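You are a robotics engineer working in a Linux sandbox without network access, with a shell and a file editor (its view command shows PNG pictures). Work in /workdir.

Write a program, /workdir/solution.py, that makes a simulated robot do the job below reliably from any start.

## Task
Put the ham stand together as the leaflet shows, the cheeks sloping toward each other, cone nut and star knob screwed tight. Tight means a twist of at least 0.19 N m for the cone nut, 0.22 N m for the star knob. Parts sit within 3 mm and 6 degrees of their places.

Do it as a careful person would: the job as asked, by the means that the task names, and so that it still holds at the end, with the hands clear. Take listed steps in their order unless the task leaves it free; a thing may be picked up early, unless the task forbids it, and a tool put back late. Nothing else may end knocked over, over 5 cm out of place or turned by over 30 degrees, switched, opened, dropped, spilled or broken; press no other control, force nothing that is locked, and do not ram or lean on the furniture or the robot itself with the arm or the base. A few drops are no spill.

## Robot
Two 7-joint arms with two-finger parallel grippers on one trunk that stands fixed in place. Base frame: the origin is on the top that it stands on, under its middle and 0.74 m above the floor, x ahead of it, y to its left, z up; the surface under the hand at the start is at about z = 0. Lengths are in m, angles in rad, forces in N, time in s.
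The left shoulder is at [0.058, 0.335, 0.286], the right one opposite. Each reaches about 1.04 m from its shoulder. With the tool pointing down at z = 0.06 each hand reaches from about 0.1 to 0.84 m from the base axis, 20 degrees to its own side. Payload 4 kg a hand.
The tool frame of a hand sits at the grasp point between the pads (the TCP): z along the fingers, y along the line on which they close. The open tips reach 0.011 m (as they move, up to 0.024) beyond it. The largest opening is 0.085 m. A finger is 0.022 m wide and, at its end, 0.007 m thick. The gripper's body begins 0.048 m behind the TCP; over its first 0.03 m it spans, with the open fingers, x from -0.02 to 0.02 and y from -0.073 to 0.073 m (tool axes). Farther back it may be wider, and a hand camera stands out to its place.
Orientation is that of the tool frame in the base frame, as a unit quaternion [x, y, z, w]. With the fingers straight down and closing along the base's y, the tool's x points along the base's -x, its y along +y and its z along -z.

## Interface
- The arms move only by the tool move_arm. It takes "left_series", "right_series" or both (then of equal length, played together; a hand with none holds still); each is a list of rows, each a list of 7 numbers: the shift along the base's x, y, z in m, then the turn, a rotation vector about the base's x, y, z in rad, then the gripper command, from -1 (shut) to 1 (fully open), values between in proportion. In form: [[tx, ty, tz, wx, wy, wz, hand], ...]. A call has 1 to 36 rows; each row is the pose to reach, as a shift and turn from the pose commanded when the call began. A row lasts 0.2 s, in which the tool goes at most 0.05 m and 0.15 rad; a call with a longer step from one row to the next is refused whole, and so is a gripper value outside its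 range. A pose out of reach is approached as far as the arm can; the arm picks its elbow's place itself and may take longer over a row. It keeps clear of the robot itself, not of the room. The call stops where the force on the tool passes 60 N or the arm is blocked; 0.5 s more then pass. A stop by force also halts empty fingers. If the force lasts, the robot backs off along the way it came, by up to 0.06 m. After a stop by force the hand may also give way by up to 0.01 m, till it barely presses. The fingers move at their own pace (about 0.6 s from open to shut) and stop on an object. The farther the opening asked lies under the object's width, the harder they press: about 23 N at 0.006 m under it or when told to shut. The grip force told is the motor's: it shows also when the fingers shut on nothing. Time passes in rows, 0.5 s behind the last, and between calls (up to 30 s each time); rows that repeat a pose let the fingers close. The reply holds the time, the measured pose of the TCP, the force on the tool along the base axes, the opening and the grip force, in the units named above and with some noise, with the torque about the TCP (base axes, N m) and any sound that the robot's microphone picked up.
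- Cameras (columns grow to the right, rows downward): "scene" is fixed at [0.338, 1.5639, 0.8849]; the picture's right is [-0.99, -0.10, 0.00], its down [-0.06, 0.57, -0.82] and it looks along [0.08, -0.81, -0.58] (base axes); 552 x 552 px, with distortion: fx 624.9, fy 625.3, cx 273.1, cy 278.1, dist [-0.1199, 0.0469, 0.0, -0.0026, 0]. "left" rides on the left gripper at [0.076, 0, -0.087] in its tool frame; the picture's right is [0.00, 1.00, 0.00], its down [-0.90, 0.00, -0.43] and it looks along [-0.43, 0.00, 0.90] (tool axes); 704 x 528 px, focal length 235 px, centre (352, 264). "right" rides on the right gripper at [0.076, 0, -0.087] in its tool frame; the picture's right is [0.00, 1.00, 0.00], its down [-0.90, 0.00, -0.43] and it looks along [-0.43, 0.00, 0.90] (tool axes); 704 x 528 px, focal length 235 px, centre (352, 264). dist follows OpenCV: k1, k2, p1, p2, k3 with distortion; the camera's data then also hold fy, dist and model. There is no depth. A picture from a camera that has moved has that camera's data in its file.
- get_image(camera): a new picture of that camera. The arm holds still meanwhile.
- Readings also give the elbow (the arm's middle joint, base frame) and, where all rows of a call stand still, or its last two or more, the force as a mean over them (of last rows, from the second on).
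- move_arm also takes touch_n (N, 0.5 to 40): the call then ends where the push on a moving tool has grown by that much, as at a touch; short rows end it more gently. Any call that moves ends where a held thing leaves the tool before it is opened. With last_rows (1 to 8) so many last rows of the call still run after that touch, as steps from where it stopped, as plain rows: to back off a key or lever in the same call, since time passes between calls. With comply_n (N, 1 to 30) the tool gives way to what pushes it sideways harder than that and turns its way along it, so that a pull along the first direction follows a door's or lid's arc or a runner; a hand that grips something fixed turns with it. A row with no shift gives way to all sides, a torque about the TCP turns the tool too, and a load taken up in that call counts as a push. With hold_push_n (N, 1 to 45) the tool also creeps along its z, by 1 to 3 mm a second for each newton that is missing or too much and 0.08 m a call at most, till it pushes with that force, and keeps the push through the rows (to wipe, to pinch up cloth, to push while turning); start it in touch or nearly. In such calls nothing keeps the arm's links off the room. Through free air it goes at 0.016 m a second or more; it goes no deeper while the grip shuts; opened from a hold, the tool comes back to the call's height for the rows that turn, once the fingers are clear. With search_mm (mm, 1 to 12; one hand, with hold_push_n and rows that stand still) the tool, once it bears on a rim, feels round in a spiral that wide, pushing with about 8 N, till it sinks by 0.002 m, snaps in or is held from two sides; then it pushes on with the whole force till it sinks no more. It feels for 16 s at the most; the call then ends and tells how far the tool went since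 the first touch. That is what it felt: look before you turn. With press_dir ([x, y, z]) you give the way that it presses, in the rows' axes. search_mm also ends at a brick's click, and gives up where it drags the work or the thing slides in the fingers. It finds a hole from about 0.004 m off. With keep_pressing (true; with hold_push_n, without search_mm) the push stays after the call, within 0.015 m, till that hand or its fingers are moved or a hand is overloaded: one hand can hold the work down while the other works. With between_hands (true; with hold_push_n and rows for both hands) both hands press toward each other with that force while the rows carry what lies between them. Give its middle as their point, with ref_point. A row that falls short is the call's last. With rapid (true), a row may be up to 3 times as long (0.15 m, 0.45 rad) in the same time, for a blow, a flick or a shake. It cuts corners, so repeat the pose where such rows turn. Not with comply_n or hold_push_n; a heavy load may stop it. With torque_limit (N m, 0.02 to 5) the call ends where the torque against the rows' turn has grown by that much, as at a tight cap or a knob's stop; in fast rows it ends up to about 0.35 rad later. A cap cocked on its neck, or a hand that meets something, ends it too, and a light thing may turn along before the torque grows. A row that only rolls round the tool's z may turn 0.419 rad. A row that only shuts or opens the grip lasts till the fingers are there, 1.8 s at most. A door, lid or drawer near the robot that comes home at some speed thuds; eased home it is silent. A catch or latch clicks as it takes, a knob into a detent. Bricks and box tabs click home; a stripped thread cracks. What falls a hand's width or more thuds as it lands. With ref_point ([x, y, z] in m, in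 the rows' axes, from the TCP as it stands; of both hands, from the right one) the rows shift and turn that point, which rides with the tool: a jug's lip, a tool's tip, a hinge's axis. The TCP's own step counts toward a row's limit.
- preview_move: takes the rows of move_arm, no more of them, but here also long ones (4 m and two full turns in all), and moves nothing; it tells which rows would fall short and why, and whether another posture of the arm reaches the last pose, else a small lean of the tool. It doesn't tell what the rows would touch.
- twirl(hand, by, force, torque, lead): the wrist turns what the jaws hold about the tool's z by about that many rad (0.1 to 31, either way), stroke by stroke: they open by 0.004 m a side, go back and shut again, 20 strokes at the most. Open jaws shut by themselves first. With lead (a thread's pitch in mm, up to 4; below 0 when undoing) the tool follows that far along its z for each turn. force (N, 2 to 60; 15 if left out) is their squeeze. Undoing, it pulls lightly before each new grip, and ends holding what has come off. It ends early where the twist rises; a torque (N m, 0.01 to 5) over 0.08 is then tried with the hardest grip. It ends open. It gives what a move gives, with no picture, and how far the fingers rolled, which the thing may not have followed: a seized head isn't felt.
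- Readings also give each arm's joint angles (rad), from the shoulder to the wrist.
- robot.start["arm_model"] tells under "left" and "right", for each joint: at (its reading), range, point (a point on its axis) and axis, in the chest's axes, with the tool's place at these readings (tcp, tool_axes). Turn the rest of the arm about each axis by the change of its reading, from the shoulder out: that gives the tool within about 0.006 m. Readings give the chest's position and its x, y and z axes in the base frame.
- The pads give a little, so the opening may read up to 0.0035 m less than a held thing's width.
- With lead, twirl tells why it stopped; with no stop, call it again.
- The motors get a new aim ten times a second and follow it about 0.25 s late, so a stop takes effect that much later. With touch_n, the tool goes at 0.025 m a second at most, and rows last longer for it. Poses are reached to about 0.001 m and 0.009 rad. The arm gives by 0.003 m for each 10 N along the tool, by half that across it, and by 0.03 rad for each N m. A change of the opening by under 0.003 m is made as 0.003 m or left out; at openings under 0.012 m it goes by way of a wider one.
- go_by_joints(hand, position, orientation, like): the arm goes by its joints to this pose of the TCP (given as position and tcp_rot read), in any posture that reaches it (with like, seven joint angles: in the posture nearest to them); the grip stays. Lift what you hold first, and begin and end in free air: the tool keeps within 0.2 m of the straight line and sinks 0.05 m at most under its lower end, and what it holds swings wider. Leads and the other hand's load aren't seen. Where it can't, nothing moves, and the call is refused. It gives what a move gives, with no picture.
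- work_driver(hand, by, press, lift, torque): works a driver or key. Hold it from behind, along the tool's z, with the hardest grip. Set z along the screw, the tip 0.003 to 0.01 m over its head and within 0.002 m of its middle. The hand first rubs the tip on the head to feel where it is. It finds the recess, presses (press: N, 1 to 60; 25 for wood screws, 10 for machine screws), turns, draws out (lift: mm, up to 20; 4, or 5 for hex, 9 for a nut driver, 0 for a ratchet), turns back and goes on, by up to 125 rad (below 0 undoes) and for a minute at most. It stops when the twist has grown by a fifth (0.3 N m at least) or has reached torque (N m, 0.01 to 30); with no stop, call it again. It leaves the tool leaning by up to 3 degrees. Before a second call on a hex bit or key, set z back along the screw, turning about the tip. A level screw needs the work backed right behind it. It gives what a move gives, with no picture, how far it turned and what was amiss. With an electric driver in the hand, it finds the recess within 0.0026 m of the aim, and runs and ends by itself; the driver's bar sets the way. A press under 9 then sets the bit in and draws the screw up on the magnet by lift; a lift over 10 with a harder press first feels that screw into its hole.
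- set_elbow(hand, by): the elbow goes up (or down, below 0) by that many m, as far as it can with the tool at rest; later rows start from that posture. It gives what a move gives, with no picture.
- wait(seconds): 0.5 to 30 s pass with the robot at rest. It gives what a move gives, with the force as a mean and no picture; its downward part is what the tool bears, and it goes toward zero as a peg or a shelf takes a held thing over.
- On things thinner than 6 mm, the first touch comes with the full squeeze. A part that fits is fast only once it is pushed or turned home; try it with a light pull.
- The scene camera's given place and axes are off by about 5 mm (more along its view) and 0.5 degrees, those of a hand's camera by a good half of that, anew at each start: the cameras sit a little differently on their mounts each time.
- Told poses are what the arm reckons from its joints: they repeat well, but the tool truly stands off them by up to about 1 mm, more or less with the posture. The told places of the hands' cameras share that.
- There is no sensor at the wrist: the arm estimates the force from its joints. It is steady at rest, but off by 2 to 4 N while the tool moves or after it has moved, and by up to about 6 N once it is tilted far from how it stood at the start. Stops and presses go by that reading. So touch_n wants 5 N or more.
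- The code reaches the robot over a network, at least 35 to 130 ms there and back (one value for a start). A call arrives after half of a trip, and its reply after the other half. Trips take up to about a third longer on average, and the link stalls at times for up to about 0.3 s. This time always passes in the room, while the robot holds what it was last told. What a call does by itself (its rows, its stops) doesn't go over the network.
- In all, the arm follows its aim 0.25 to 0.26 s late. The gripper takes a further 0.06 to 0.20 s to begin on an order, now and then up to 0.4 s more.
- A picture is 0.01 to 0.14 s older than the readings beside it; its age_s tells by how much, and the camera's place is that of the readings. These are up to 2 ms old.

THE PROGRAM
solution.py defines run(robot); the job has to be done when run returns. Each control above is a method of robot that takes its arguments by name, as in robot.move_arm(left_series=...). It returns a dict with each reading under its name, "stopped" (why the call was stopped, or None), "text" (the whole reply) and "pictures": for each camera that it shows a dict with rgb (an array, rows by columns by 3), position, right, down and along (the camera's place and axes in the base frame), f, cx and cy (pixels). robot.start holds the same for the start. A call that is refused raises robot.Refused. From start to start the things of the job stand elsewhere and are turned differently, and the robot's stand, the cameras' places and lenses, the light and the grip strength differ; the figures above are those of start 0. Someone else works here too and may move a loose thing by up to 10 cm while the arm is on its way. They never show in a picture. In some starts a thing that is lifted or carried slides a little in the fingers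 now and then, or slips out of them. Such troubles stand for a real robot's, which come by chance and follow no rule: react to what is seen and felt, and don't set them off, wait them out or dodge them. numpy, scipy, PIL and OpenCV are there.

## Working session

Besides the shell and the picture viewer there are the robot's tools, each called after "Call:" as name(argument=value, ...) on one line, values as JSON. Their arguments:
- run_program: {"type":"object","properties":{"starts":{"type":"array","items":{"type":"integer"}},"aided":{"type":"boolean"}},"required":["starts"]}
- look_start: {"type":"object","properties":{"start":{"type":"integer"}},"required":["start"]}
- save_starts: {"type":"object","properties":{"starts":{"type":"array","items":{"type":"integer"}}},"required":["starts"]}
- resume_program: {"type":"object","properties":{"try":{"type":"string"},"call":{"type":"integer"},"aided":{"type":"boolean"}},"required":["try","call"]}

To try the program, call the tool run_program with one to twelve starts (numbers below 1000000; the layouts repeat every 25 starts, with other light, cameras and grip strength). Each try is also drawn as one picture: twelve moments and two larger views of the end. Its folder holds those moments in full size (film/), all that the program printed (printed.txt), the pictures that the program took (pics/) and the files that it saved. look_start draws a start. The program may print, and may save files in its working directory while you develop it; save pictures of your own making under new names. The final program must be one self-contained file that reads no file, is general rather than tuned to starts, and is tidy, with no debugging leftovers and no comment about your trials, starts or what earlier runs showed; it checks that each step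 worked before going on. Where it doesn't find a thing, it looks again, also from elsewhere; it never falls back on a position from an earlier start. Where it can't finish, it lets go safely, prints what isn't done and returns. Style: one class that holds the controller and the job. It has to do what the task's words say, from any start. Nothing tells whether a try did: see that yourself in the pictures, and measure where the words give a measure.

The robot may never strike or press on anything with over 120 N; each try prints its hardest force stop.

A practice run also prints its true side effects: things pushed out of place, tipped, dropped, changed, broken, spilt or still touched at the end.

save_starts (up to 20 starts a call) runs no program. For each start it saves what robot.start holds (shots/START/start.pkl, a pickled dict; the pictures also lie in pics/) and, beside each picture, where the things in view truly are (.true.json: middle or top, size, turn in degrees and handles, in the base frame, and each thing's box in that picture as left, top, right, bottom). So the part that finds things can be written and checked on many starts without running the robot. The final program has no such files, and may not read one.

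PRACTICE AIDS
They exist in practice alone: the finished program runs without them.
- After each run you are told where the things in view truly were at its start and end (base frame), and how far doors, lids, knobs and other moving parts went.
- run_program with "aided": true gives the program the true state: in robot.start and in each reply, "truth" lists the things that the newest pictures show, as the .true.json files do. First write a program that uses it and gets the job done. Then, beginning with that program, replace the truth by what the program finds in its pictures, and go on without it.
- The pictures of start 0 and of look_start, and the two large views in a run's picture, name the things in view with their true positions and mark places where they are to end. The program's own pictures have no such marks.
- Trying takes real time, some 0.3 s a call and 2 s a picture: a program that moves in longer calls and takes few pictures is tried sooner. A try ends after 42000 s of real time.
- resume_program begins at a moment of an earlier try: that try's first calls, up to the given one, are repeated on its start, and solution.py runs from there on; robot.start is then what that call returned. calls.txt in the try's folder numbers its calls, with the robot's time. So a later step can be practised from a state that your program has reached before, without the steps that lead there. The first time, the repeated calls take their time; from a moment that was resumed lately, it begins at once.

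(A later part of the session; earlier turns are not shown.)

```bash
cd /workdir && cat dev/src/a_geometry.py dev/src/b_parts.py
```

```text
import functools
import itertools
from types import SimpleNamespace as Record

import cv2
import numpy as np
from scipy import ndimage
from scipy.spatial import ConvexHull
from scipy.spatial.transform import Rotation, Slerp

X, Y, Z = np.eye(3)
MM = 0.001


# ---------------------------------------------------------------- poses

def pose(position=(0, 0, 0), turn=(0, 0, 0)):
    """A 4 x 4 pose from a position and a rotation vector; both may be stacks."""
    position, turn = np.broadcast_arrays(np.asarray(position, float), np.asarray(turn, float))
    result = np.zeros(position.shape[:-1] + (4, 4))
    axes = Rotation.from_rotvec(turn.reshape(-1, 3).copy()).as_matrix()
    result[..., :3, :3] = axes.reshape(position.shape + (3,))
    result[..., :3, 3] = position
    result[..., 3, 3] = 1
    return result


def spin(angle, axis=Z):
    return pose(turn=np.multiply.outer(angle, axis))


def inverse(frame):
    return np.linalg.inv(frame)


def carry(frame, points):
    """Points given in a frame (or a stack of frames), in that frame's parent."""
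    return points @ np.swapaxes(frame[..., :3, :3], -1, -2) + frame[..., None, :3, 3]


def turn_between(first, second):
    """The rotation vector, in parent axes, that takes one pose's axes to another's."""
    return Rotation.from_matrix(second[..., :3, :3] @ np.swapaxes(first[..., :3, :3], -1, -2)).as_rotvec()


def length(vectors):
    return np.linalg.norm(vectors, axis=-1)


def unit(vectors):
    return vectors / np.maximum(length(vectors), 1e-12)[..., None]


def dot(first, second):
    return np.sum(first * second, axis=-1)


def apart(first, second):
    """How far two poses lie apart, in m; a turn counts as the way that it takes a point 0.2 m off."""
    return np.maximum(length(first[..., :3, 3] - second[..., :3, 3]), 0.2 * length(turn_between(first, second)))


def heading(vectors):
    return np.arctan2(vectors[..., 1], vectors[..., 0])


# ---------------------------------------------------------------- shapes (sizes in mm)

def box(x, y, z):
    """The corners of a box; each side is a width about zero or a (low, high) pair."""
    sides = [side if np.ndim(side) else (-side / 2, side / 2) for side in (x, y, z)]
    return np.array(list(itertools.product(*sides)), float)


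def ring(radius, z, count=24, x=0.0):
    angles = np.arange(count) * 2 * np.pi / count
    return np.column_stack([x + radius * np.cos(angles), radius * np.sin(angles), np.full(count, z)])


def lathe(*profile, count=24, x=0.0):
    return np.vstack([ring(radius, z, count, x) for radius, z in profile])


def ball(radius):
    return lathe(*[(radius * np.cos(tilt), radius * np.sin(tilt)) for tilt in (-1.2, -0.4, 0.4, 1.2)], count=8)


def window(x, y, z, wide, deep):
    return np.array([[x + i * wide / 2, y + j * deep / 2, z] for i, j in ((1, 1), (-1, 1), (-1, -1), (1, -1))])


def hulls(solids):
    """Convex solids as their corners and the planes that bound them."""
    return Record(solids=[corners * MM for corners in solids],
                  planes=[np.unique(ConvexHull(corners * MM).equations.round(7), axis=0) for corners in solids])


def shape(solids, marks=()):
    """Convex solids, and closed outlines that run anticlockwise on their faces, with a table of their edges."""
    edges = []
    for index, corners in enumerate(solids):
        hull = ConvexHull(corners * MM)
        found = {}
        for facet, beside in enumerate(hull.neighbors):
            for corner, other in enumerate(beside):
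                normals = hull.equations[[facet, other], :3]
                if normals[0] @ normals[1] < 0.9999:
                    found[tuple(sorted(np.delete(hull.simplices[facet], corner)))] = normals
        for ends, normals in sorted(found.items()):
            edges.append((hull.points[list(ends)], normals, normals[0] @ normals[1] < 0.77, index))
    for outline in marks:
        normal = unit(np.cross(outline[1] - outline[0], outline[2] - outline[1]))
        for ends in zip(outline * MM, np.roll(outline, -1, axis=0) * MM):
            edges.append((ends, (normal, normal), True, 0))
    ends, normals, sharp, owner = map(np.array, zip(*edges))
    return Record(ends=ends, normals=normals, sharp=sharp, owner=owner, **vars(hulls(solids)))


# ---------------------------------------------------------------- the things (sizes in mm)

def fingertip(opening):
    """How far the fingertips reach beyond the TCP: they swing forward as the jaws close."""
    return 0.011 + 0.057 * (np.sqrt(1 - (opening / 0.114 - 0.103) ** 2) - 0.766)


def grips(point, closing, width, angles, depths, cost=0.0, ahead=-Z, play=18):
    """Grips in a part's frame: the tips pass a point by a depth, coming in at angles about the closing line."""
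    found = []
    for angle, depth, side in itertools.product(angles, depths, (1, -1)):
        along = Rotation.from_rotvec(np.radians(angle) * closing).apply(ahead)
        tool = pose(np.array(point) * MM + along * (depth * MM - fingertip(width * MM)))
        tool[:3, :3] = np.column_stack([np.cross(side * closing, along), side * closing, along])
        found.append(Record(tool=tool, held=tool, width=width * MM, opening=(width + play) * MM,
                            cost=cost + abs(angle) / 60 + (depths[0] - depth) / 8))
    return found


def dish_grips():
    """Pinches on the wall of the dish. One that is steeper than the wall lets the dish swing into line as it rises."""
    def pinch(point, lean, depth, play):
        axes = spin(np.radians(lean), Y)[:3, :3]
        return grips(point, axes[:, 0], 3.5, (0,), (depth,), ahead=-axes[:, 2], play=play)

    found = []
    for point, lean, play, overlap, cost in (((40.5, 0, 7.5), 25, 11.5, 11, 0), ((40, 0, 9.3), 38, 9, 9, 0.3),
                                             ((39.3, 0, 10.5), 50, 7, 7, 0.3)):
        for grip, held in zip(pinch(point, lean, 0, play), pinch((44.7, 0, 15), 50, overlap, play)):
            found.append(Record(**{**vars(grip), "held": held.tool, "cost": cost}))
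    return found


def resting(model, down):
    """The pose of a model that lies on the origin with one of its directions pointing down."""
    frame = pose(turn=Rotation.align_vectors([-Z], [unit(np.array(down, float))])[0].as_rotvec())
    corners = carry(frame, np.vstack(model.solids))
    low, high = corners.min(axis=0), corners.max(axis=0)
    return pose((-(low[0] + high[0]) / 2, -(low[1] + high[1]) / 2, -low[2])) @ frame


def outline_points(model):
    """Points along a model's edges, thinned to about one in 8 mm."""
    points = np.vstack([np.linspace(*ends, int(length(ends[1] - ends[0]) / 0.012) + 2) for ends in model.ends])
    return points[np.unique((points / 0.008).round(), axis=0, return_index=True)[1]]


def kind(name, model, colour, twins=(np.eye(4),), downs=(-Z,), holds=(), hearts=(), tenon=0, bulk=None):
    """A kind of thing. Twins are the poses that it may as well have, downs the sides on which it can lie,
    hearts the points at which it can be taken whichever way it lies."""
    corners = np.vstack(model.solids)
    middle = (corners.min(axis=0) + corners.max(axis=0)) / 2
    return Record(name=name, model=model, colour=colour, middle=middle, radius=length(corners - middle).max(),
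                  twins=np.array(twins), round=len(twins) > 12, rests=np.array([resting(model, down) for down in downs]),
                  grips=holds, hearts=np.reshape(hearts, (-1, 3)) * MM, tenon=tenon * MM, bulk=bulk or model,
                  outline=outline_points(model), height=corners[:, 2].max())


def folds(count):
    return spin(np.arange(count) * 2 * np.pi / count)


def hexagon(radius, z):
    angles = np.radians(np.add.outer(np.arange(6) * 60, (-4, 4))).ravel()
    return np.column_stack([radius * np.cos(angles), radius * np.sin(angles), np.full(12, z)])


def fork():
    """The two bent prongs of the hoof rest, as short straight tubes."""
    bends = np.radians([0, 22.5, 45, 67.5, 90])
    stations = [(27 * np.sin(bend), 57.5 - 27 * np.cos(bend), bend) for bend in bends] + [(27, 78, np.pi / 2)]
    cuts = [carry(pose((0, y, z), (bend - np.pi / 2, 0, 0)), ring(4, 0, 10)) for y, z, bend in stations]
    return [np.vstack(pair) * (1, side, 1) for side in (1, -1) for pair in zip(cuts, cuts[1:])]


def dish_wall():
    """The sloping wall of the dish, as twelve convex pieces."""
    cut = np.array([(29, 0, 0), (46, 0, 13.7), (43.5, 0, 16.2), (28, 0, 3)])
    cuts = carry(spin(np.arange(13) * np.pi / 6), cut)
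    return [np.vstack(pair) for pair in zip(cuts, cuts[1:])]


def prism(wide, profile):
    return np.array([(x, y, z) for x in (-wide / 2, wide / 2) for y, z in profile], float)


FAN = (0, 15, -15, 30, -30, 45, -45)
WIDE_FAN = FAN + (60, -60, 90, -90, 120, -120, 135, -135)

KINDS = {each.name: each for each in (
    kind("board", shape([box(350, 150, (4, 28)), lathe((3, 28), (3, 38.5), (2, 40), count=12, x=-105)],
                        [window(135, 0, 28, 24.5, 24.5), window(-5, 48, 28, 40.6, 12.5),
                         window(-5, -48, 28, 40.6, 12.5)]), "walnut"),
    kind("leaflet", shape([prism(420, [(-96, 0), (-92, 0), (52, 265), (55, 264)])]), "paper",
         bulk=hulls([prism(420, [(-96, 0), (97, 0), (97, 20), (56, 266), (50, 266)])])),
    kind("block", shape([box(190, 80, (0, 26))], [window(-59, 0, 26, 26, 26)]), "blue"),
    kind("holder", shape([box(150, 60, (0, 26))], [window(x, 0, 26, 42, 14) for x in (-40, 40)]), "blue", folds(2)),
    kind("dish", shape([lathe((29, 0), (46, 13.7), (43.5, 16.2), count=32)], [ring(28, 3, 32), ring(3.2, 3, 12)]),
         "steel", folds(24), holds=dish_grips(), bulk=hulls([lathe((29, 0), (29, 3), count=12)] + dish_wall())),
    kind("nut", shape([lathe((13.2, 0), (13.2, 20), count=16), lathe((11.8, 20), (2.4, 40), count=16)],
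                      [ring(3.5, 0, 12)[::-1]]), "brass", folds(24), (-Z, X),
         grips((0, 0, 10), Y, 26.5, (0, 20), (6,)) + grips((0, 0, 13), Y, 26.5, (35, 45, 52, 135), (6,), play=14)
         + grips((0, 0, 12), Y, 26.5, (60, 75, 90, 105, 120), (8, 5), play=14)
         + grips((0, 0, 20), Z, 40, (0,), (6, 3), 1.5, -X, 12), [(0, 0, 11)]),
    kind("cheek", shape([prism(52, [(-16, 20), (16, 20), (16, 34), (-7, 78), (-16, 78)]), box(40, (-10, 2), (0, 20))]),
         "beech", downs=(-Z, -Y, (0, 44, 23), X, -X),
         holds=grips((0, -4, 45), X, 52, WIDE_FAN, (15, 7))
         + grips((0, 0, 28), Y, 32, FAN + (60, -60, 90, -90), (5, 0), 0.7, play=14),
         hearts=[(0, -4, 45), (0, -9, 62)], tenon=20),
    kind("post", shape([box(36, 36, (22, 172)), box(24, 24, (0, 22)), box(18, 18, (172, 189)),
                        lathe((4, 189), (4, 200), count=12)]), "beech", folds(4), (-Z, X),
         grips((0, 0, 148), Y, 36, WIDE_FAN, (12, 8)) + grips((0, 0, 110), Y, 36, (60, 75, 90, -60, -75, -90), (12,), 0.3),
         [(0, 0, 70), (0, 0, 100), (0, 0, 130), (0, 0, 155)], 22),
    kind("arm", shape([box(106, 36, (0, 18))], [window(x, 0, z, size, size)[::way] for x, size in ((35, 18.6), (-35, 12.6))
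                                                for z, way in ((18, 1), (0, -1))]),
         "beech", (np.eye(4), pose(18 * MM * Z, np.pi * X)), (-Z, Y),
         grips((15, 0, 9), Y, 36, FAN, (7, 4, 1.5)) + grips((35, 0, 9), Y, 36, FAN, (7, 4, 1.5), 0.3)
         + grips((-5, 0, 9), Z, 18, (0, 180), (10,), 1, Y), [(-25, 0, 9), (0, 0, 9), (25, 0, 9)]),
    kind("knob", shape([np.vstack([hexagon(21, 14), hexagon(21, 25), hexagon(18, 28)]), lathe((15, 0), (15, 14))]),
         "black", folds(24), (-Z, Z, Y, (0, 14, -6)),
         grips((0, 0, 19), Y, 41, (0, 15, 30, 45, 60, 90, 120, 135, 150, 180), (12, 8), play=16), [(0, 0, 19)]),
    kind("hoof", shape([box(18, 22, (16, 28)), box(12, 12, (0, 16))] + fork()), "steel", folds(2), (-Z, (1, 0, 0.1)),
         grips((0, 0, 22), X, 18, FAN[:3], (4, 1.5)) + grips((0, 0, 66), Y, 62, WIDE_FAN, (18, 9, 2), 0.5),
         [(0, 0, 22), (0, 0, 32)], 16),
)}

# The steps of the leaflet: a part, its kind, what it goes on, its seat there, how far it sinks into that seat,
# and for a screwed part the twist in N m that makes it tight and the pitch of its thread.
STEPS = [Record(name=name, kind=KINDS[sort], parent=parent, seat=pose(np.array(at) * MM, turn * Z), travel=travel * MM,
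                torque=torque, pitch=pitch)
         for name, sort, parent, at, turn, travel, torque, pitch in (
    ("steel dish", "dish", "board", (-105, 0, 28), 0, 12, 0, 0),
    ("cone nut", "nut", "board", (-105, 0, 31), 0, 9, 0.19, 1.0),
    ("first cheek", "cheek", "board", (-5, -44, 8), 0, 20, 0, 0),
    ("second cheek", "cheek", "board", (-5, 44, 8), np.pi, 20, 0, 0),
    ("post", "post", "board", (135, 0, 6), 0, 22, 0, 0),
    ("arm", "arm", "post", (-35, 0, 172), 0, 28, 0, 0),
    ("star knob", "knob", "arm", (35, 0, 18), 0, 10, 0.22, 1.25),
    ("hoof rest", "hoof", "arm", (-35, 0, 2), 0, 16, 0, 0))]
```

```bash
cd /workdir && cat dev/src/c_vision.py dev/src/c_visionb.py
```

```text
# ---------------------------------------------------------------- seeing

def make_view(picture):
    """A picture as a pinhole view: its told place, its lens and its brightness and colour planes."""
    rgb = np.asarray(picture["rgb"], np.uint8)
    focal, centre = picture["f"], np.array([picture["cx"], picture["cy"]]) - 0.5
    if picture.get("dist") is not None:
        lens = np.array([[focal, 0, centre[0]], [0, picture.get("fy", focal), centre[1]], [0, 0, 1]])
        ideal = np.array([[focal, 0, centre[0]], [0, focal, centre[1]], [0, 0, 1]])
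        rgb = cv2.undistort(rgb, lens, np.asarray(picture["dist"], float), None, ideal)
    told = pose(picture["position"])
    axes = np.column_stack([picture["right"], picture["down"], picture["along"]])
    told[:3, :3] = Rotation.from_matrix(axes).as_matrix()
    red, green, blue = cv2.split(cv2.GaussianBlur(rgb.astype(np.float32), (0, 0), 0.7))
    planes = np.dstack([(red + green + blue) / 3, 0.9 * (red - blue), 1.1 * green - 0.55 * (red + blue)])
    return Record(rgb=rgb, planes=planes, size=np.array(rgb.shape[1::-1]), focal=focal, centre=centre, told=told,
                  mount=np.eye(4), screens=[], cues={})


def eye_of(view):
    return view.told @ view.mount


def project(view, local):
    """Pixels of points given in the camera's frame, and whether they lie in the picture."""
    pixels = view.centre + view.focal * local[..., :2] / np.maximum(local[..., 2:], 1e-3)
    across, down = pixels[..., 0], pixels[..., 1]
    inside = (across > 3) & (across < view.size[0] - 4) & (down > 3) & (down < view.size[1] - 4)
    return pixels, inside & (local[..., 2] > 0.02)


def sample(image, pixels):
    pixels = pixels.astype(np.float32)
    return cv2.remap(image, pixels[..., 0], pixels[..., 1], cv2.INTER_LINEAR, borderMode=cv2.BORDER_REPLICATE)


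def screened(points, eye, planes, skin=0.0):
    """Whether a convex solid, grown by skin, stands between each point and the eye."""
    start = points @ planes[:, :3].T + planes[:, 3] - skin
    rate = (eye - points) @ planes[:, :3].T
    crossing = -start / np.where(np.abs(rate) < 1e-12, 1e-12, rate)
    enters = np.where(rate < 0, crossing, 0).max(axis=1).clip(0)
    leaves = np.where(rate >= 0, crossing, 1).min(axis=1).clip(None, 1)
    return enters < leaves


def hidden(points, eye, screens):
    """Whether any of the screens, each a pose, a model and a skin, stands between each point and the eye."""
    found = np.zeros(len(points), bool)
    for frame, screen, skin in screens:
        local = carry(inverse(frame), np.vstack([points, eye]))
        for planes in screen.planes:
            found |= screened(local[:-1], local[-1], planes, skin)
    return found


def visible_edges(model, place, view, spacing=3.0):
    """Points along the edges of a model that a view can show, with their directions and edge numbers."""
    eye = (inverse(place) @ eye_of(view))[:3, 3]
    middles = model.ends.mean(axis=1)
    facing = dot(model.normals, unit(eye - middles)[:, None]) > 0.02
    outline = facing[:, 0] != facing[:, 1]
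    spans = model.ends[:, 1] - model.ends[:, 0]
    pixels = view.focal * length(np.cross(spans, unit(eye - middles))) / length(eye - middles)
    counts = np.where(outline | (model.sharp & facing[:, 0]), np.ceil(pixels / spacing), 0).astype(int)
    edge = np.repeat(np.arange(len(counts)), counts)
    share = (np.arange(len(edge)) - np.repeat(np.cumsum(counts) - counts, counts) + 0.5) / counts[edge]
    points = model.ends[edge, 0] + share[:, None] * spans[edge]
    seen = project(view, carry(inverse(eye_of(view)) @ place, points))[1]
    for index, planes in enumerate(model.planes):
        seen &= (model.owner[edge] == index) | ~screened(points, eye, planes, 0.05 * MM)
    seen[seen] = ~hidden(carry(place, points[seen]), eye_of(view)[:3, 3], view.screens)
    edge = edge[seen]
    return Record(points=points[seen], along=unit(spans[edge]), edge=edge, share=share[seen],
                  weight=(pixels[edge] / counts[edge] / spacing), outline=outline[edge])


def nearest_edges(view, pixels, normals, reach):
    """For each pixel, how far along its normal the picture's edge lies, and how clear that edge is (0 to 1)."""
    steps = np.arange(-2 * int(reach) - 3, 2 * int(reach) + 4) * 0.5
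    line = pixels[:, None] + steps[:, None] * normals[:, None]
    aside = normals[:, None, ::-1] * (1, -1)
    profile = sum(sample(view.planes, line + shift * aside) for shift in (-1, 0, 1)) / 3
    slope = length(profile[:, 2:] - profile[:, :-2])
    before, peak, after = slope[:, :-2], slope[:, 1:-1], slope[:, 2:]
    contrast = peak / (profile[:, 2:-2, 0] + 40)
    clear = np.where((peak > before) & (peak >= after), contrast ** 2 / (contrast ** 2 + 0.035 ** 2), 0)
    merit = clear * contrast ** 0.25 * np.exp(-0.5 * (steps[2:-2] / (0.7 * reach)) ** 2)
    best = np.arange(len(pixels)), merit.argmax(axis=1)
    bend = np.minimum(before[best] - 2 * peak[best] + after[best], -1e-6)
    between = (0.25 * (before[best] - after[best]) / bend).clip(-0.25, 0.25)
    return steps[2:-2][best[1]] + between, clear[best]


def edge_terms(model, place, view, reach):
    """Gaps between a model's edges and the picture's, and their rates for a twist of the camera."""
    edges = visible_edges(model, place, view)
    if len(edges.points) < 5:
        return None
    frame = inverse(eye_of(view)) @ place
    local = carry(frame, edges.points)
    pixels = project(view, local)[0]
    normals = unit(project(view, carry(frame, edges.points + 1e-4 * edges.along))[0] - pixels)[:, ::-1] * (1, -1)
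    edges.gap, edges.clear = nearest_edges(view, pixels, normals, reach)
    depth = local[:, 2:]
    pull = view.focal / depth * np.column_stack([normals, -dot(normals, local[:, :2] / depth)])
    edges.rates = np.hstack([pull, np.cross(local, pull)])
    edges.pixels, edges.across = pixels, normals
    return edges


def twist_map(frame):
    """Takes a twist (shift, turn) about a frame's origin and axes into the frame's parent."""
    axes, origin = frame[:3, :3], frame[:3, 3]
    return np.block([[axes, np.cross(origin, axes.T).T], [np.zeros((3, 3)), axes]])


def fit(model, place, views, freedom, pivot=None, reaches=(6, 4, 3, 2, 2, 2), calibrate=False):
    """Moves a model till its edges lie on those of the views.

    freedom gives the doubt of the first guess, as three shifts and three turns about pivot.
    With calibrate, the mount that the views share is corrected too.
    Returns the place and the share of its edges that the pictures confirm.
    """
    pivot = pose(place[:3, 3]) if pivot is None else pivot
    doubt = np.concatenate([freedom, MOUNT_DOUBT if calibrate else []])
    moved, support = np.zeros(len(doubt)), 0.0
    for reach in reaches:
        rates, gaps, weights, clear = [], [], [], []
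        for view in views:
            terms = edge_terms(model, place, view, reach)
            if terms is not None:
                own = terms.rates @ twist_map(inverse(eye_of(view)) @ pivot)
                rates.append(np.hstack([own, -terms.rates]) if calibrate else own)
                gaps.append(terms.gap)
                weights.append(terms.weight)
                clear.append(terms.clear)
        if not rates:
            return place, 0.0
        rates, (gaps, weights, clear) = np.vstack(rates) * doubt, map(np.concatenate, (gaps, weights, clear))
        step = np.zeros(len(doubt))
        for scale in (reach, 0.5 * reach, 0.3 * reach, 0.3 * reach):
            trust = weights * clear / (1 + ((gaps - rates @ step) / scale) ** 2) ** 2
            step = np.linalg.solve(rates.T * trust @ rates + np.eye(len(doubt)), rates.T @ (trust * gaps) - moved)
        moved += step
        support = np.average(clear * np.exp(-0.5 * (gaps - rates @ step) ** 2), weights=weights)
        step = step * doubt
        place = pivot @ pose(step[:3], step[3:6]) @ inverse(pivot) @ place
        if calibrate:
            views[0].mount[:] = views[0].mount @ pose(step[6:9], step[9:])
    return place, support


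MOUNT_DOUBT = (0.004, 0.004, 0.004, 0.008, 0.008, 0.008)


# ---------------------------------------------------------------- searching

# Each material's warmth, greenness and lightness, as logarithms against the table's, and their spreads.
MATERIALS = {
    "table": ((-0.01, 0.0, -0.02), (0.05, 0.011, 0.13)),
    "shade": ((-0.11, -0.003, -0.45), (0.07, 0.012, 0.3)),
    "walnut": ((0.53, -0.06, -0.35), (0.17, 0.02, 0.35)),
    "beech": ((0.63, 0.07, -0.1), (0.18, 0.035, 0.45)),
    "brass": ((0.62, 0.18, -0.1), (0.22, 0.045, 0.45)),
    "blue": ((-0.56, -0.065, -0.4), (0.13, 0.025, 0.5)),
    "paper": ((0.06, 0.005, 0.3), (0.07, 0.015, 0.18)),
    "steel": ((-0.09, -0.022, 0.25), (0.08, 0.015, 0.25)),
    "black": ((-0.08, -0.027, -0.7), (0.07, 0.017, 0.35)),
}
SLANTS = 12


def read_cues(view):
    """Notes how much each pixel looks like each material, and how far it is from an edge of each slant."""
    red, green, blue = cv2.split(np.log(cv2.GaussianBlur(view.rgb.astype(np.float32), (0, 0), 1.0) + 6))
    tones = np.dstack([red - blue, green - (red + blue) / 2, (red + green + blue) / 3])
    grey = (np.abs(tones - (0.02, 0.015, 4.9)) < (0.3, 0.07, 0.55)).all(axis=2)
    tones -= np.median(tones[grey], axis=0) if grey.any() else (0.02, 0.015, 4.9)
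    fits = {name: (1 + (((tones - np.float32(mean)) / np.float32(spread)) ** 2).sum(axis=2) / 6) ** -4
            for name, (mean, spread) in MATERIALS.items()}
    total = sum(fits.values()) + 0.01
    view.cues.update({name: each / total for name, each in fits.items()})

    across, down = (cv2.Sobel(view.planes, -1, *axis) / (4 * view.planes[..., :1] + 160) for axis in ((1, 0), (0, 1)))
    slant = np.arctan2(2 * dot(across, down), dot(across, across) - dot(down, down)) / 2
    slope = 1000 * np.sqrt(dot(across, across) + dot(down, down))
    edges = cv2.Canny(np.int16(slope * np.cos(slant)), np.int16(slope * np.sin(slant)), 35, 60, L2gradient=True) > 0
    alike = [edges & (np.cos(2 * (slant - index * np.pi / SLANTS)) > np.cos(0.62)) for index in range(SLANTS)]
    view.cues["edges"] = np.float16([cv2.distanceTransform(np.uint8(~each), cv2.DIST_L2, 3).clip(0, 99) for each in alike])


def rays_of(view, across, down):
    return np.stack([across - view.centre[0], down - view.centre[1], np.full(across.shape, view.focal)], -1) / view.focal


def depth_map(view):
    """For every second pixel, the depth of the nearest among the view's screens."""
    depth = np.full(view.size[::-1] // 2, np.inf, np.float32)
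    for frame, screen, skin in view.screens:
        local = inverse(eye_of(view)) @ frame
        for corners, planes in zip(screen.solids, screen.planes):
            corners, planes = carry(local, corners), np.float32(planes @ inverse(local))
            pixels = project(view, corners)[0] / 2
            low, high = (np.clip(end, 0, view.size // 2).astype(int) for end in (pixels.min(0) - 3, pixels.max(0) + 4))
            if corners[:, 2].max() > 0.02:
                rates = np.float32(rays_of(view, *2 * np.mgrid[low[1]:high[1], low[0]:high[0]][::-1])) @ planes[:, :3].T
                crossing = (skin - planes[:, 3]) / np.where(rates == 0, 1e-9, rates)
                enters, leaves = np.where(rates < 0, crossing, 0).max(-1), np.where(rates >= 0, crossing, 9).min(-1)
                patch = depth[low[1]:high[1], low[0]:high[0]]
                np.minimum(patch, np.where(enters < leaves, enters, np.inf), out=patch)
    return depth


@functools.cache
def aspects(name):
    """How a kind of thing looks from all sides: points on its edges, on its faces and just beside its outline."""
    kind, chance = KINDS[name], np.random.default_rng(0)
    heights, angles = np.linspace(-0.993, 0.993, 150), 2.4 * np.arange(150)
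    sides = np.column_stack([np.sqrt(1 - heights ** 2) * np.cos(angles), np.sqrt(1 - heights ** 2) * np.sin(angles), heights])
    distance, found = 0.25 + kind.radius, []
    for side in sides:
        eye = pose(kind.middle + distance * side, Rotation.align_vectors([-side], [Z])[0].as_rotvec())
        view = Record(told=eye, mount=np.eye(4), size=np.array([160, 160]), centre=np.array([80, 80]), screens=[],
                      focal=60 * 0.25 / kind.radius)
        edges = visible_edges(kind.model, np.eye(4), view, 1.5)
        weights = np.cumsum(edges.weight * (1 + edges.outline))
        chosen = chance.permutation(np.searchsorted(weights, (np.arange(64) + 0.5) / 64 * weights[-1]))
        view.screens = [(np.eye(4), kind.model, 0)]
        depth = depth_map(view).clip(0, 9)
        margin = np.ones((2 * int(2 + 0.05 / kind.radius) + 1,) * 2)
        wider, widest = cv2.erode(depth, np.ones((3, 3))), cv2.erode(depth, margin)
        patches = []
        for mask in (depth < 9, (widest < 9) & (wider == 9)):
            rows, columns = np.argwhere(mask)[chance.permutation(np.linspace(0, mask.sum() - 1, 32).astype(int))].T
            reach = np.where(depth < 9, depth, widest)[rows, columns, None]
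            patches.append(carry(eye, rays_of(view, 2 * columns, 2 * rows) * reach))
        found.append((edges.points[chosen], edges.along[chosen], *patches))
    edges, along, within, beside = map(np.float32, zip(*found))
    return Record(sides=np.float32(sides), edges=edges, along=along, within=within, beside=beside)


def probe(view, local):
    """The pixels of points in the camera's frame, and whether the view shows them."""
    pixels, inside = project(view, local)
    columns, rows = np.moveaxis(np.where(inside[..., None], pixels + 0.5, 0).astype(np.intp), -1, 0)
    return rows, columns, inside & (local[..., 2] < view.depth[rows // 2, columns // 2] - 0.002)


def likeness(kind, places, views, blur, count=64, benefit=0.0):
    """How well a thing at each of these places agrees with the views: near 1 if wholly, near 0 if by chance.

    What the views hardly show is given the benefit as its value.
    """
    looks = aspects(kind.name)
    sums, weights = np.zeros((2, 3, len(places)))
    for view in views:
        frames = np.float32(inverse(eye_of(view)) @ places)
        middles = carry(frames, np.float32([kind.middle]))[:, 0]
        scale = view.focal / np.maximum(middles[:, 2], 0.05)
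        near = (np.abs(project(view, middles)[0] - view.centre) < view.centre + (scale * kind.radius)[:, None]).all(1)
        frames, scale = frames[near], scale[near]
        side = np.argmin(np.einsum("ni,nij->nj", middles[near], frames[:, :3, :3]) @ looks.sides.T, axis=1)

        local = carry(frames, looks.edges[side, :count])
        along = looks.along[side, :count] @ np.swapaxes(frames[:, :3, :3], 1, 2)
        along = along[..., :2] * local[..., 2:] - local[..., :2] * along[..., 2:]
        slants = np.rint(heading(along) * (SLANTS / np.pi) + SLANTS // 2).astype(np.intp) % SLANTS
        rows, columns, shown = probe(view, local)
        gaps = np.float32(view.cues["edges"][slants, rows, columns]) / np.float32(1 + blur * scale[:, None])
        findings = [(1 / (1 + gaps ** 2), shown)]
        for points in (looks.within, looks.beside):
            rows, columns, shown = probe(view, carry(frames, points[side, :count // 2]))
            findings.append((view.cues[kind.colour][rows, columns], shown))
        for index, (values, shown) in enumerate(findings):
            sums[index, near] += (values * shown).mean(axis=1) * scale
            weights[index, near] += shown.mean(axis=1) * scale
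    edges, within, beside = (sums + 150 * benefit) / (weights + 150)
    return 0.6 * edges + 0.4 * (within - 0.6 * beside)


def distinct(kind, places, scores, count):
    """The best places, leaving out those that lie close to a better one."""
    order = np.argsort(-scores)[:60 * count]
    corners = np.vstack([kind.middle, kind.middle + 0.6 * kind.radius * (Z if kind.round else np.eye(3))])
    marks, chosen = carry(places[order], corners), []
    while len(order) and len(chosen) < count:
        chosen.append(order[0])
        far = length(marks - marks[0]).max(axis=1) > 0.35 * kind.radius
        order, marks = order[far], marks[far]
    return places[chosen]


def climb(kind, places, views, freedom, chance):
    """Lets the most promising guesses grope their way to the best agreement. Returns a few, the best one first.

    freedom weighs the shifts along and the turns about the base's axes by which they may move.
    """
    size = 0.004 + 0.1 * min(kind.radius, 0.12)
    places = distinct(kind, places, likeness(kind, places, views, size, 32), 60)
    for stage in range(12):
        blur = size * 0.8 ** stage
        steps = chance.normal(size=(20, len(places), 6)) * blur * np.repeat([1, 1.6 / kind.radius], 3) * freedom
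        steps *= chance.uniform(size=steps.shape) < np.linspace(0, 1, 20)[:, None, None] ** 0.5
        middles = carry(places, kind.middle[None])[:, 0]
        tried = pose(middles + steps[..., :3], steps[..., 3:]) @ pose(-middles) @ places
        scores = likeness(kind, tried.reshape(-1, 4, 4), views, 0.7 * blur).reshape(20, -1)
        places = distinct(kind, tried[scores.argmax(axis=0), np.arange(len(places))], scores.max(axis=0),
                          max(4, int(60 * 0.75 ** stage)))
    return places


def settle(kind, places, views, freedom):
    """Fits a few guesses, and the same turned end for end, to the edges. Returns the best one and its merit."""
    if not kind.round:
        middles = carry(places[:2], kind.middle[None])[:, 0]
        places = np.vstack([places, pose(middles, np.pi * Z) @ pose(-middles) @ places[:2]])
    places, support = map(np.array, zip(*(fit(kind.model, place, views, freedom) for place in places)))
    merits = likeness(kind, places, views, 0.5 * MM) * (0.4 + support)
    return places[merits.argmax()], merits.max()
```

```bash
cd /workdir && cat dev/src/d_motion.py dev/src/e_control.py
```

```text
# ---------------------------------------------------------------- the arms

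HANDS = ("left", "right")
UPPER_ARM, FOREARM, WRIST_TO_TCP, FULL_OPENING = 0.4208, 0.3143, 0.3095, 0.085
CAMERA = pose((0.076, 0, -0.087), (0, -0.442, 0)) @ spin(np.pi / 2)
MAST = hulls([lathe((52, 0), (52, 90), count=12), box((-160, 60), 64, (85, 120)),
              np.vstack([box((-45, 5), 30, (110, 120)), box((-300, -170), 60, (690, 700))])])
COLUMN = hulls([lathe((55, 0), (55, 345), count=12)])


def posture(shoulder, tools):
    """Elbow, wrist and last joint of an arm with its elbow up, and its slack: below 0 it is out of its range."""
    along = tools[..., :3, 2]
    wrist = tools[..., :3, 3] - WRIST_TO_TCP * along
    stretch, line = length(wrist - shoulder), unit(wrist - shoulder)
    side = unit(np.cross(Z, line))
    out = (UPPER_ARM ** 2 - FOREARM ** 2 + stretch ** 2) / (2 * stretch)
    rise = np.sqrt((UPPER_ARM ** 2 - out ** 2).clip(0))
    elbow = shoulder + out[..., None] * line + rise[..., None] * np.cross(line, side)
    forearm = unit(wrist - elbow)
    hinge = unit(np.cross(forearm, along))
    bend, twist = np.arccos(dot(forearm, along).clip(-1, 1)), np.arccos(dot(side, hinge).clip(-1, 1))
    roll = np.arctan2(dot(np.cross(hinge, -tools[..., :3, 1]), along), dot(hinge, -tools[..., :3, 1]))
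    slack = np.min([(0.730 - stretch) / 0.04, (stretch - 0.25) / 0.04, (bend - 0.25) / 0.25, (1.98 - bend) / 0.25,
                    (2.0 - twist) / 0.4, (2.9 - np.abs(roll)) / 0.4,
                    (length((wrist - shoulder)[..., :2]) - 0.13) / 0.06], axis=0)
    return Record(elbow=elbow, wrist=wrist, roll=roll, slack=slack)


def to_polar(shoulder, tool):
    """A tool pose as the wrist's bearing and distance, the TCP's height, the tool's lean (2) and its roll."""
    arm = posture(shoulder, tool)
    bearing = heading(arm.wrist - shoulder)
    local = (spin(-bearing) @ tool)[:3, :3]
    lean = unit(np.cross(-Z, local[:, 2])) * np.arccos(np.clip(-local[2, 2], -1, 1))
    roll = heading(Rotation.from_rotvec(-lean).apply(local[:, 0]))
    roll -= 2 * np.pi * np.round((roll + arm.roll) / (2 * np.pi))
    return np.array([bearing, length((arm.wrist - shoulder)[:2]), tool[2, 3], lean[0], lean[1], roll])


def from_polar(shoulder, polar):
    tools = spin(polar[:, 0]) @ pose(turn=polar[:, [3, 4, 4]] * (1, 1, 0)) @ spin(polar[:, 5]) @ spin(np.pi, X)
    outward = np.column_stack([np.cos(polar[:, 0]), np.sin(polar[:, 0])])
    tools[:, :2, 3] = shoulder[:2] + polar[:, 1:2] * outward + WRIST_TO_TCP * tools[:, :2, 2]
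    tools[:, 2, 3] = polar[:, 2]
    return tools


def polar_span(change):
    """About how far the hand moves, in m, for a change of polar coordinates."""
    return length(change * (0.6, 1, 1, 0.3, 0.3, 0.2))


def polar_path(stations):
    legs = [np.linspace(start, end, int(polar_span(end - start) / 0.012) + 2)[1:]
            for start, end in zip(stations, stations[1:])]
    return np.vstack([stations[0], *legs])


def detours(first, last, chance):
    """Stations between two polar poses: the direct way, ways at several heights, then ways drawn by chance."""
    def lifted(polar, height):
        height = max(height, polar[2])
        rise = height + WRIST_TO_TCP * np.cos(length(polar[3:5])) - 0.286
        return np.array([polar[0], min(polar[1], np.sqrt(max(0.72 ** 2 - rise ** 2, 0.04))), height, *polar[3:]])

    yield [first, last]
    for height in (0.3, 0.38, 0.46, 0.24, 0.19, 0.14, 0.0):
        yield [first, lifted(first, height), lifted(last, height), last]
    while True:
        middle = first + chance.uniform(size=6) * (last - first) + chance.normal(size=6) * (0.2, 0.1, 0, 0.2, 0.2, 0.3)
        heights = chance.uniform(0.05, 0.5, size=3)
        yield [first, lifted(first, heights[0]), lifted(middle, heights[1]), lifted(last, heights[2]), last]


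def paced(tools, step):
    """Rows along a path, at most a step apart, that start and end gently."""
    tools = np.array(tools)
    ways = np.maximum(length(np.diff(tools[:, :3, 3], axis=0)), length(turn_between(tools[:-1], tools[1:])) / 3)
    along = np.append(0, np.cumsum(ways + 1e-9))
    count = int(along[-1] / step) + 3
    speeds = np.minimum(np.minimum(np.arange(count), np.arange(count)[::-1]) + 1, 3)
    at = (np.cumsum(speeds) / speeds.sum() * along[-1]).clip(None, along[-1])
    turns = Slerp(along, Rotation.from_matrix(tools[:, :3, :3]))(at).as_rotvec()
    return pose(np.column_stack([np.interp(at, along, tools[:, axis, 3]) for axis in range(3)]), turns)


def straight(start, end, step=0.01):
    """Poses from one to another, the first left out."""
    shift, turn = end[:3, 3] - start[:3, 3], turn_between(start, end)
    count = int(max(length(shift) / step, length(turn) / (4 * step))) + 1
    share = np.arange(1, count + 1)[:, None] / count
    tools = pose(turn=share * turn) @ start
    tools[:, :3, 3] = start[:3, 3] + share * shift
    return tools


def hand_balls(opening):
    """The hand as balls (x, y, z, radius) in the tool's frame."""
    tip, half = fingertip(opening), opening / 2
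    balls = [(0, 0, z, 0.04) for z in (-0.11, -0.14, -0.17, -0.2, -0.24)]
    balls += [(0, 0, -0.3, 0.06), (0.083, 0, -0.095, 0.026), (-0.038, 0, -0.095, 0.028), (0.068, 0, -0.149, 0.022)]
    for side in (1, -1):
        balls += [(0, side * 0.02, -0.07, 0.022), (0.068, side * 0.03, -0.149, 0.022)]
        balls += [(x, side * (half + y), tip, 0) for x in (-0.0105, 0.0105) for y in (0, 0.007)]
        balls += [(x, side * (half + 0.004), tip - back, 0.004)
                  for x in (-0.007, 0, 0.007) for back in (0.004, 0.012, 0.02, 0.028)]
        knuckles = np.linspace((half + 0.013, tip - 0.038), (0.054 + 0.12 * opening, -0.06 - 0.2 * opening), 5)
        balls += [(x, side * y, z, 0.01) for x in (-0.01, 0.01) for y, z in knuckles]
    return np.array(balls)


def hand_screens(opening):
    """The hand as solids that hide things from its own camera."""
    tip, half = fingertip(opening) / MM, opening / 2 / MM
    solids = [box(42, 150, (-110, -40))]
    for side in (1, -1):
        solids.append(box(22, (half, half + 9), (tip - 38, tip)) * (1, side, 1))
        knuckle = box(38, (half - 3, half + 24), (tip - 52, tip - 33))
        solids.append(np.vstack([knuckle, box(40, (8, 73), (-80, -45))]) * (1, side, 1))
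    return hulls(solids)


def limb_balls(shoulder, elbow, wrist):
    """Balls along an arm from its shoulder to its wrist, wider about the elbow, whose place is less sure."""
    share = np.linspace(0.15, 1, 7)[:, None]
    elbow, wrist = elbow[..., None, :], wrist[..., None, :]
    centres = np.concatenate([shoulder + share * (elbow - shoulder), wrist + share * (elbow - wrist)], axis=-2)
    return centres, 0.05 + 0.025 * np.tile(share[:, 0], 2)


def obstacle(frame, model):
    corners = np.vstack(model.solids)
    middle = (corners.min(axis=0) + corners.max(axis=0)) / 2
    return Record(into=inverse(frame), planes=model.planes, middle=carry(frame, middle[None])[0],
                  radius=length(corners - middle).max())


def clearance(centres, radii, obstacles, far=0.05):
    """For each set of balls, the least gap to the table and to the obstacles, up to far."""
    radii = np.broadcast_to(radii, centres.shape[:-1])
    gaps = np.minimum(centres[..., 2] - radii, far)
    for each in obstacles:
        near = length(centres - each.middle) < each.radius + radii + far
        if near.any():
            local = carry(each.into, centres[near])
            depth = np.min([(local @ planes[:, :3].T + planes[:, 3]).max(axis=1) for planes in each.planes], axis=0)
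            gaps[near] = np.minimum(gaps[near], depth - radii[near])
    return gaps.min(axis=-1)


# ---------------------------------------------------------------- the controller and the job

STAND_OFF, HOVER, RELEASE, REGRIP_COST = 0.08, 0.008, 0.009, 4.0
LIKELY, SURE = 0.36, 0.7
LYING, LOOSE = (0.004, 0.004, 0.002, 0.01, 0.01, 0.05), (0.004, 0.004, 0.004, 0.05, 0.05, 0.05)


class HamStand:
    """Finds the parts of the ham stand and puts them together as the leaflet shows."""

    def __init__(self, robot):
        self.robot, self.state = robot, robot.start
        chest = np.array(robot.start["chest position"])
        self.shoulders = {hand: chest + np.array(robot.start["arm_model"][hand]["point"][0]) * (1, 1, 0)
                          for hand in HANDS}
        self.jaws = {hand: FULL_OPENING for hand in HANDS}
        self.loads = {hand: None for hand in HANDS}
        self.mounts = {camera: np.eye(4) for camera in HANDS + ("scene",)}
        self.calibrated, self.working = set(), None
        self.things, self.built, self.failed_grips = {}, [], []
        self.unseen = [obstacle(np.eye(4), hulls([box(3000, 3000, (0, 270))]))]
        self.chance = np.random.default_rng(0)

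    # ------------------------------------------------------------ readings and plain moves

    @staticmethod
    def require(condition, trouble):
        if not condition:
            raise RuntimeError(trouble)

    def order(self, control, **arguments):
        self.state = {**self.state, **getattr(self.robot, control)(**arguments)}
        return self.state["stopped"]

    def tool(self, hand):
        return pose(self.state[hand + "_position"], Rotation.from_quat(self.state[hand + "_tcp_rot"]).as_rotvec())

    def opening(self, hand):
        return self.state[hand + "_gripper_width"]

    def force(self, hand):
        return np.array(self.state[hand + "_wrist_force"])

    def rows(self, hand, moves, **options):
        """One call of move_arm; moves are shifts and turns from where the hand stands."""
        command = 2 * self.jaws[hand] / FULL_OPENING - 1
        series = [[*map(float, move), float(command)] for move in moves]
        stopped = self.order("move_arm", **{hand + "_series": series}, **options)
        load = self.loads[hand]
        if load:
            load.thing.place = self.tool(hand) @ load.place
            if self.opening(hand) < 0.0012:
                self.loads[hand] = None
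                raise RuntimeError(f"the {load.thing.name} slipped out of the fingers")
        return stopped

    def play(self, hand, tools, rest=0, **options):
        """Runs the tool through poses, and lets it rest at the last one for some rows."""
        start = self.tool(hand)
        moves = list(np.hstack([tools[:, :3, 3] - start[:3, 3], turn_between(start, tools)]))
        return self.rows(hand, moves + moves[-1:] * rest, **options)

    def glide(self, hand, goal, step=0.015, rest=0, **options):
        """Moves the tool straight to a pose nearby."""
        start = self.tool(hand)
        return self.play(hand, paced([start, *straight(start, goal)], step), rest, **options)

    def nudge(self, hand, shift, step=0.005, rest=0, **options):
        """Shifts the pose that was last commanded, which under load is not quite the one that is read."""
        count = min(int(length(shift) / step) + 1, 30)
        moves = [np.append(shift * row / count, (0, 0, 0)) for row in range(1, count + 1)]
        return self.rows(hand, moves + moves[-1:] * rest, **options)

    def set_jaws(self, hand, opening):
        self.jaws[hand] = float(np.clip(opening, 0, FULL_OPENING))
        self.rows(hand, np.zeros((2, 6)))

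    # ------------------------------------------------------------ moving through the room

    def arm_solids(self, hand):
        shoulder, tool = self.shoulders[hand], self.tool(hand)
        joints = [shoulder * (1, 1, 0), shoulder, np.array(self.state[hand + "_elbow"]),
                  *carry(tool, np.outer((-WRIST_TO_TCP, -0.05), Z))]
        limbs = [np.vstack([ball(size) + end / MM for end in ends])
                 for size, ends in zip((60, 65, 60, 100), zip(joints, joints[1:]))]
        return hulls(limbs + [carry(tool, box(50, 150, (-60, 25)) * MM) / MM])

    def obstacles(self, hand, without=()):
        """What an arm has to keep clear of: the mast, the other arm and the things that are known."""
        carried = [load.thing.name for load in self.loads.values() if load]
        return [obstacle(np.eye(4), MAST), obstacle(np.eye(4), self.arm_solids(HANDS[hand == "left"]))] + [
            obstacle(thing.place, thing.kind.bulk) for thing in self.things.values()
            if thing.name not in (*without, *carried)]

    def room(self, hand, tools, balls, obstacles):
        """For each tool pose, the least gap that the hand and its arm keep, and the slack of the arm's joints."""
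        shoulder = self.shoulders[hand]
        arm = posture(shoulder, tools)
        gaps = np.full(arm.slack.shape, -1.0)
        able = arm.slack > -0.3
        gaps[able] = np.minimum(
            clearance(carry(tools[able], balls[:, :3]), balls[:, 3],
                      obstacles + self.unseen + [obstacle(pose(shoulder * (1, 1, 0)), COLUMN)]),
            clearance(*limb_balls(shoulder, arm.elbow[able], arm.wrist[able]), obstacles))
        return gaps, arm.slack

    def body(self, hand):
        """The hand and what it carries, as balls in the tool's frame."""
        load = self.loads[hand]
        balls = hand_balls(self.opening(hand))
        if load:
            points = carry(load.place, load.thing.kind.outline)
            balls = np.vstack([balls, np.column_stack([points, np.zeros(len(points))])])
        return balls

    def route(self, hand, goal):
        """The cheapest clear path to a tool pose, among some that rise, swing round the shoulder and sink."""
        shoulder, start = self.shoulders[hand], self.tool(hand)
        first, last = to_polar(shoulder, start), to_polar(shoulder, goal)
        balls, obstacles = self.body(hand), self.obstacles(hand)
        end_gaps, end_slack = self.room(hand, np.array([start, goal]), balls, obstacles)
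        best, least = None, np.inf
        for count, stations in enumerate(detours(first, last, self.chance)):
            if count > (12 if best is not None else 400):
                break
            polar = polar_path(stations)
            tools, along = from_polar(shoulder, polar), np.append(0, np.cumsum(polar_span(np.diff(polar, axis=0))))
            to_ends = np.array([along, along[-1] - along])
            needed = (end_slack[:, None].clip(None, 0) - 0.02 + 3 * to_ends).min(axis=0).clip(None, 0)
            if along[-1] > least or (posture(shoulder, tools).slack < needed).any():
                continue
            gaps = self.room(hand, tools, balls, obstacles)[0]
            if (gaps < (end_gaps[:, None] - 0.003 + 0.15 * to_ends).min(axis=0).clip(None, 0.02)).any():
                continue
            lowest = (carry(tools, balls[:, :3])[..., 2] - balls[:, 3]).min(axis=1)
            sideways = length(np.diff(tools[:, :2, 3], axis=0))
            height_cost = 6 * (lowest - 0.06).clip(0) if self.loads[hand] else 25 * (0.22 - lowest).clip(0)
            cost = along[-1] + sideways @ (height_cost + 100 * (0.05 - gaps))[1:]
            if cost < least:
                best, least = tools, cost
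        return best

    def raise_elbow(self, hand):
        """Brings the elbow back up, where the paths were planned for it."""
        if length(posture(self.shoulders[hand], self.tool(hand)).elbow - self.state[hand + "_elbow"]) > 0.05:
            self.order("set_elbow", hand=hand, by=0.3)

    def travel(self, hand, goal):
        """Takes the hand through free air to a pose and lets it settle there. Tells whether it arrived."""
        for _ in range(4):
            self.raise_elbow(hand)
            path = self.route(hand, goal)
            if path is None:
                return False
            path = paced(path, 0.03 if self.loads[hand] else 0.04)
            for leg in np.array_split(path, len(path) // 16 + 1):
                if self.play(hand, leg) or apart(self.tool(hand), leg[-1]) > 0.006:
                    break
                self.raise_elbow(hand)
            if apart(self.tool(hand), goal) < 0.006:
                self.play(hand, goal[None], rest=1)
                return True
        return False

    def wake(self, hand):
        """Lifts a hand from where it starts, and rolls its wrist away from the end of its range."""
        tool = self.tool(hand)
        self.glide(hand, pose(max(0.36 - tool[2, 3], 0) * Z) @ tool, 0.03)
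        roll = self.state[hand + "_joint angles"][6] * (1 if hand == "left" else -1)
        self.glide(hand, self.tool(hand) @ spin(np.clip(roll, -1.5, 1.5) - roll), 0.04)

    def park(self, hand):
        """Puts an idle hand out of the way, high up at its own side."""
        shoulder, side = self.shoulders[hand], 1 if hand == "left" else -1
        return any(self.travel(hand, from_polar(shoulder, np.array([[side * bearing, 0.35, 0.42, 0, 0, 0]]))[0])
                   for bearing in (1.3, 0.9, 0.5))
```

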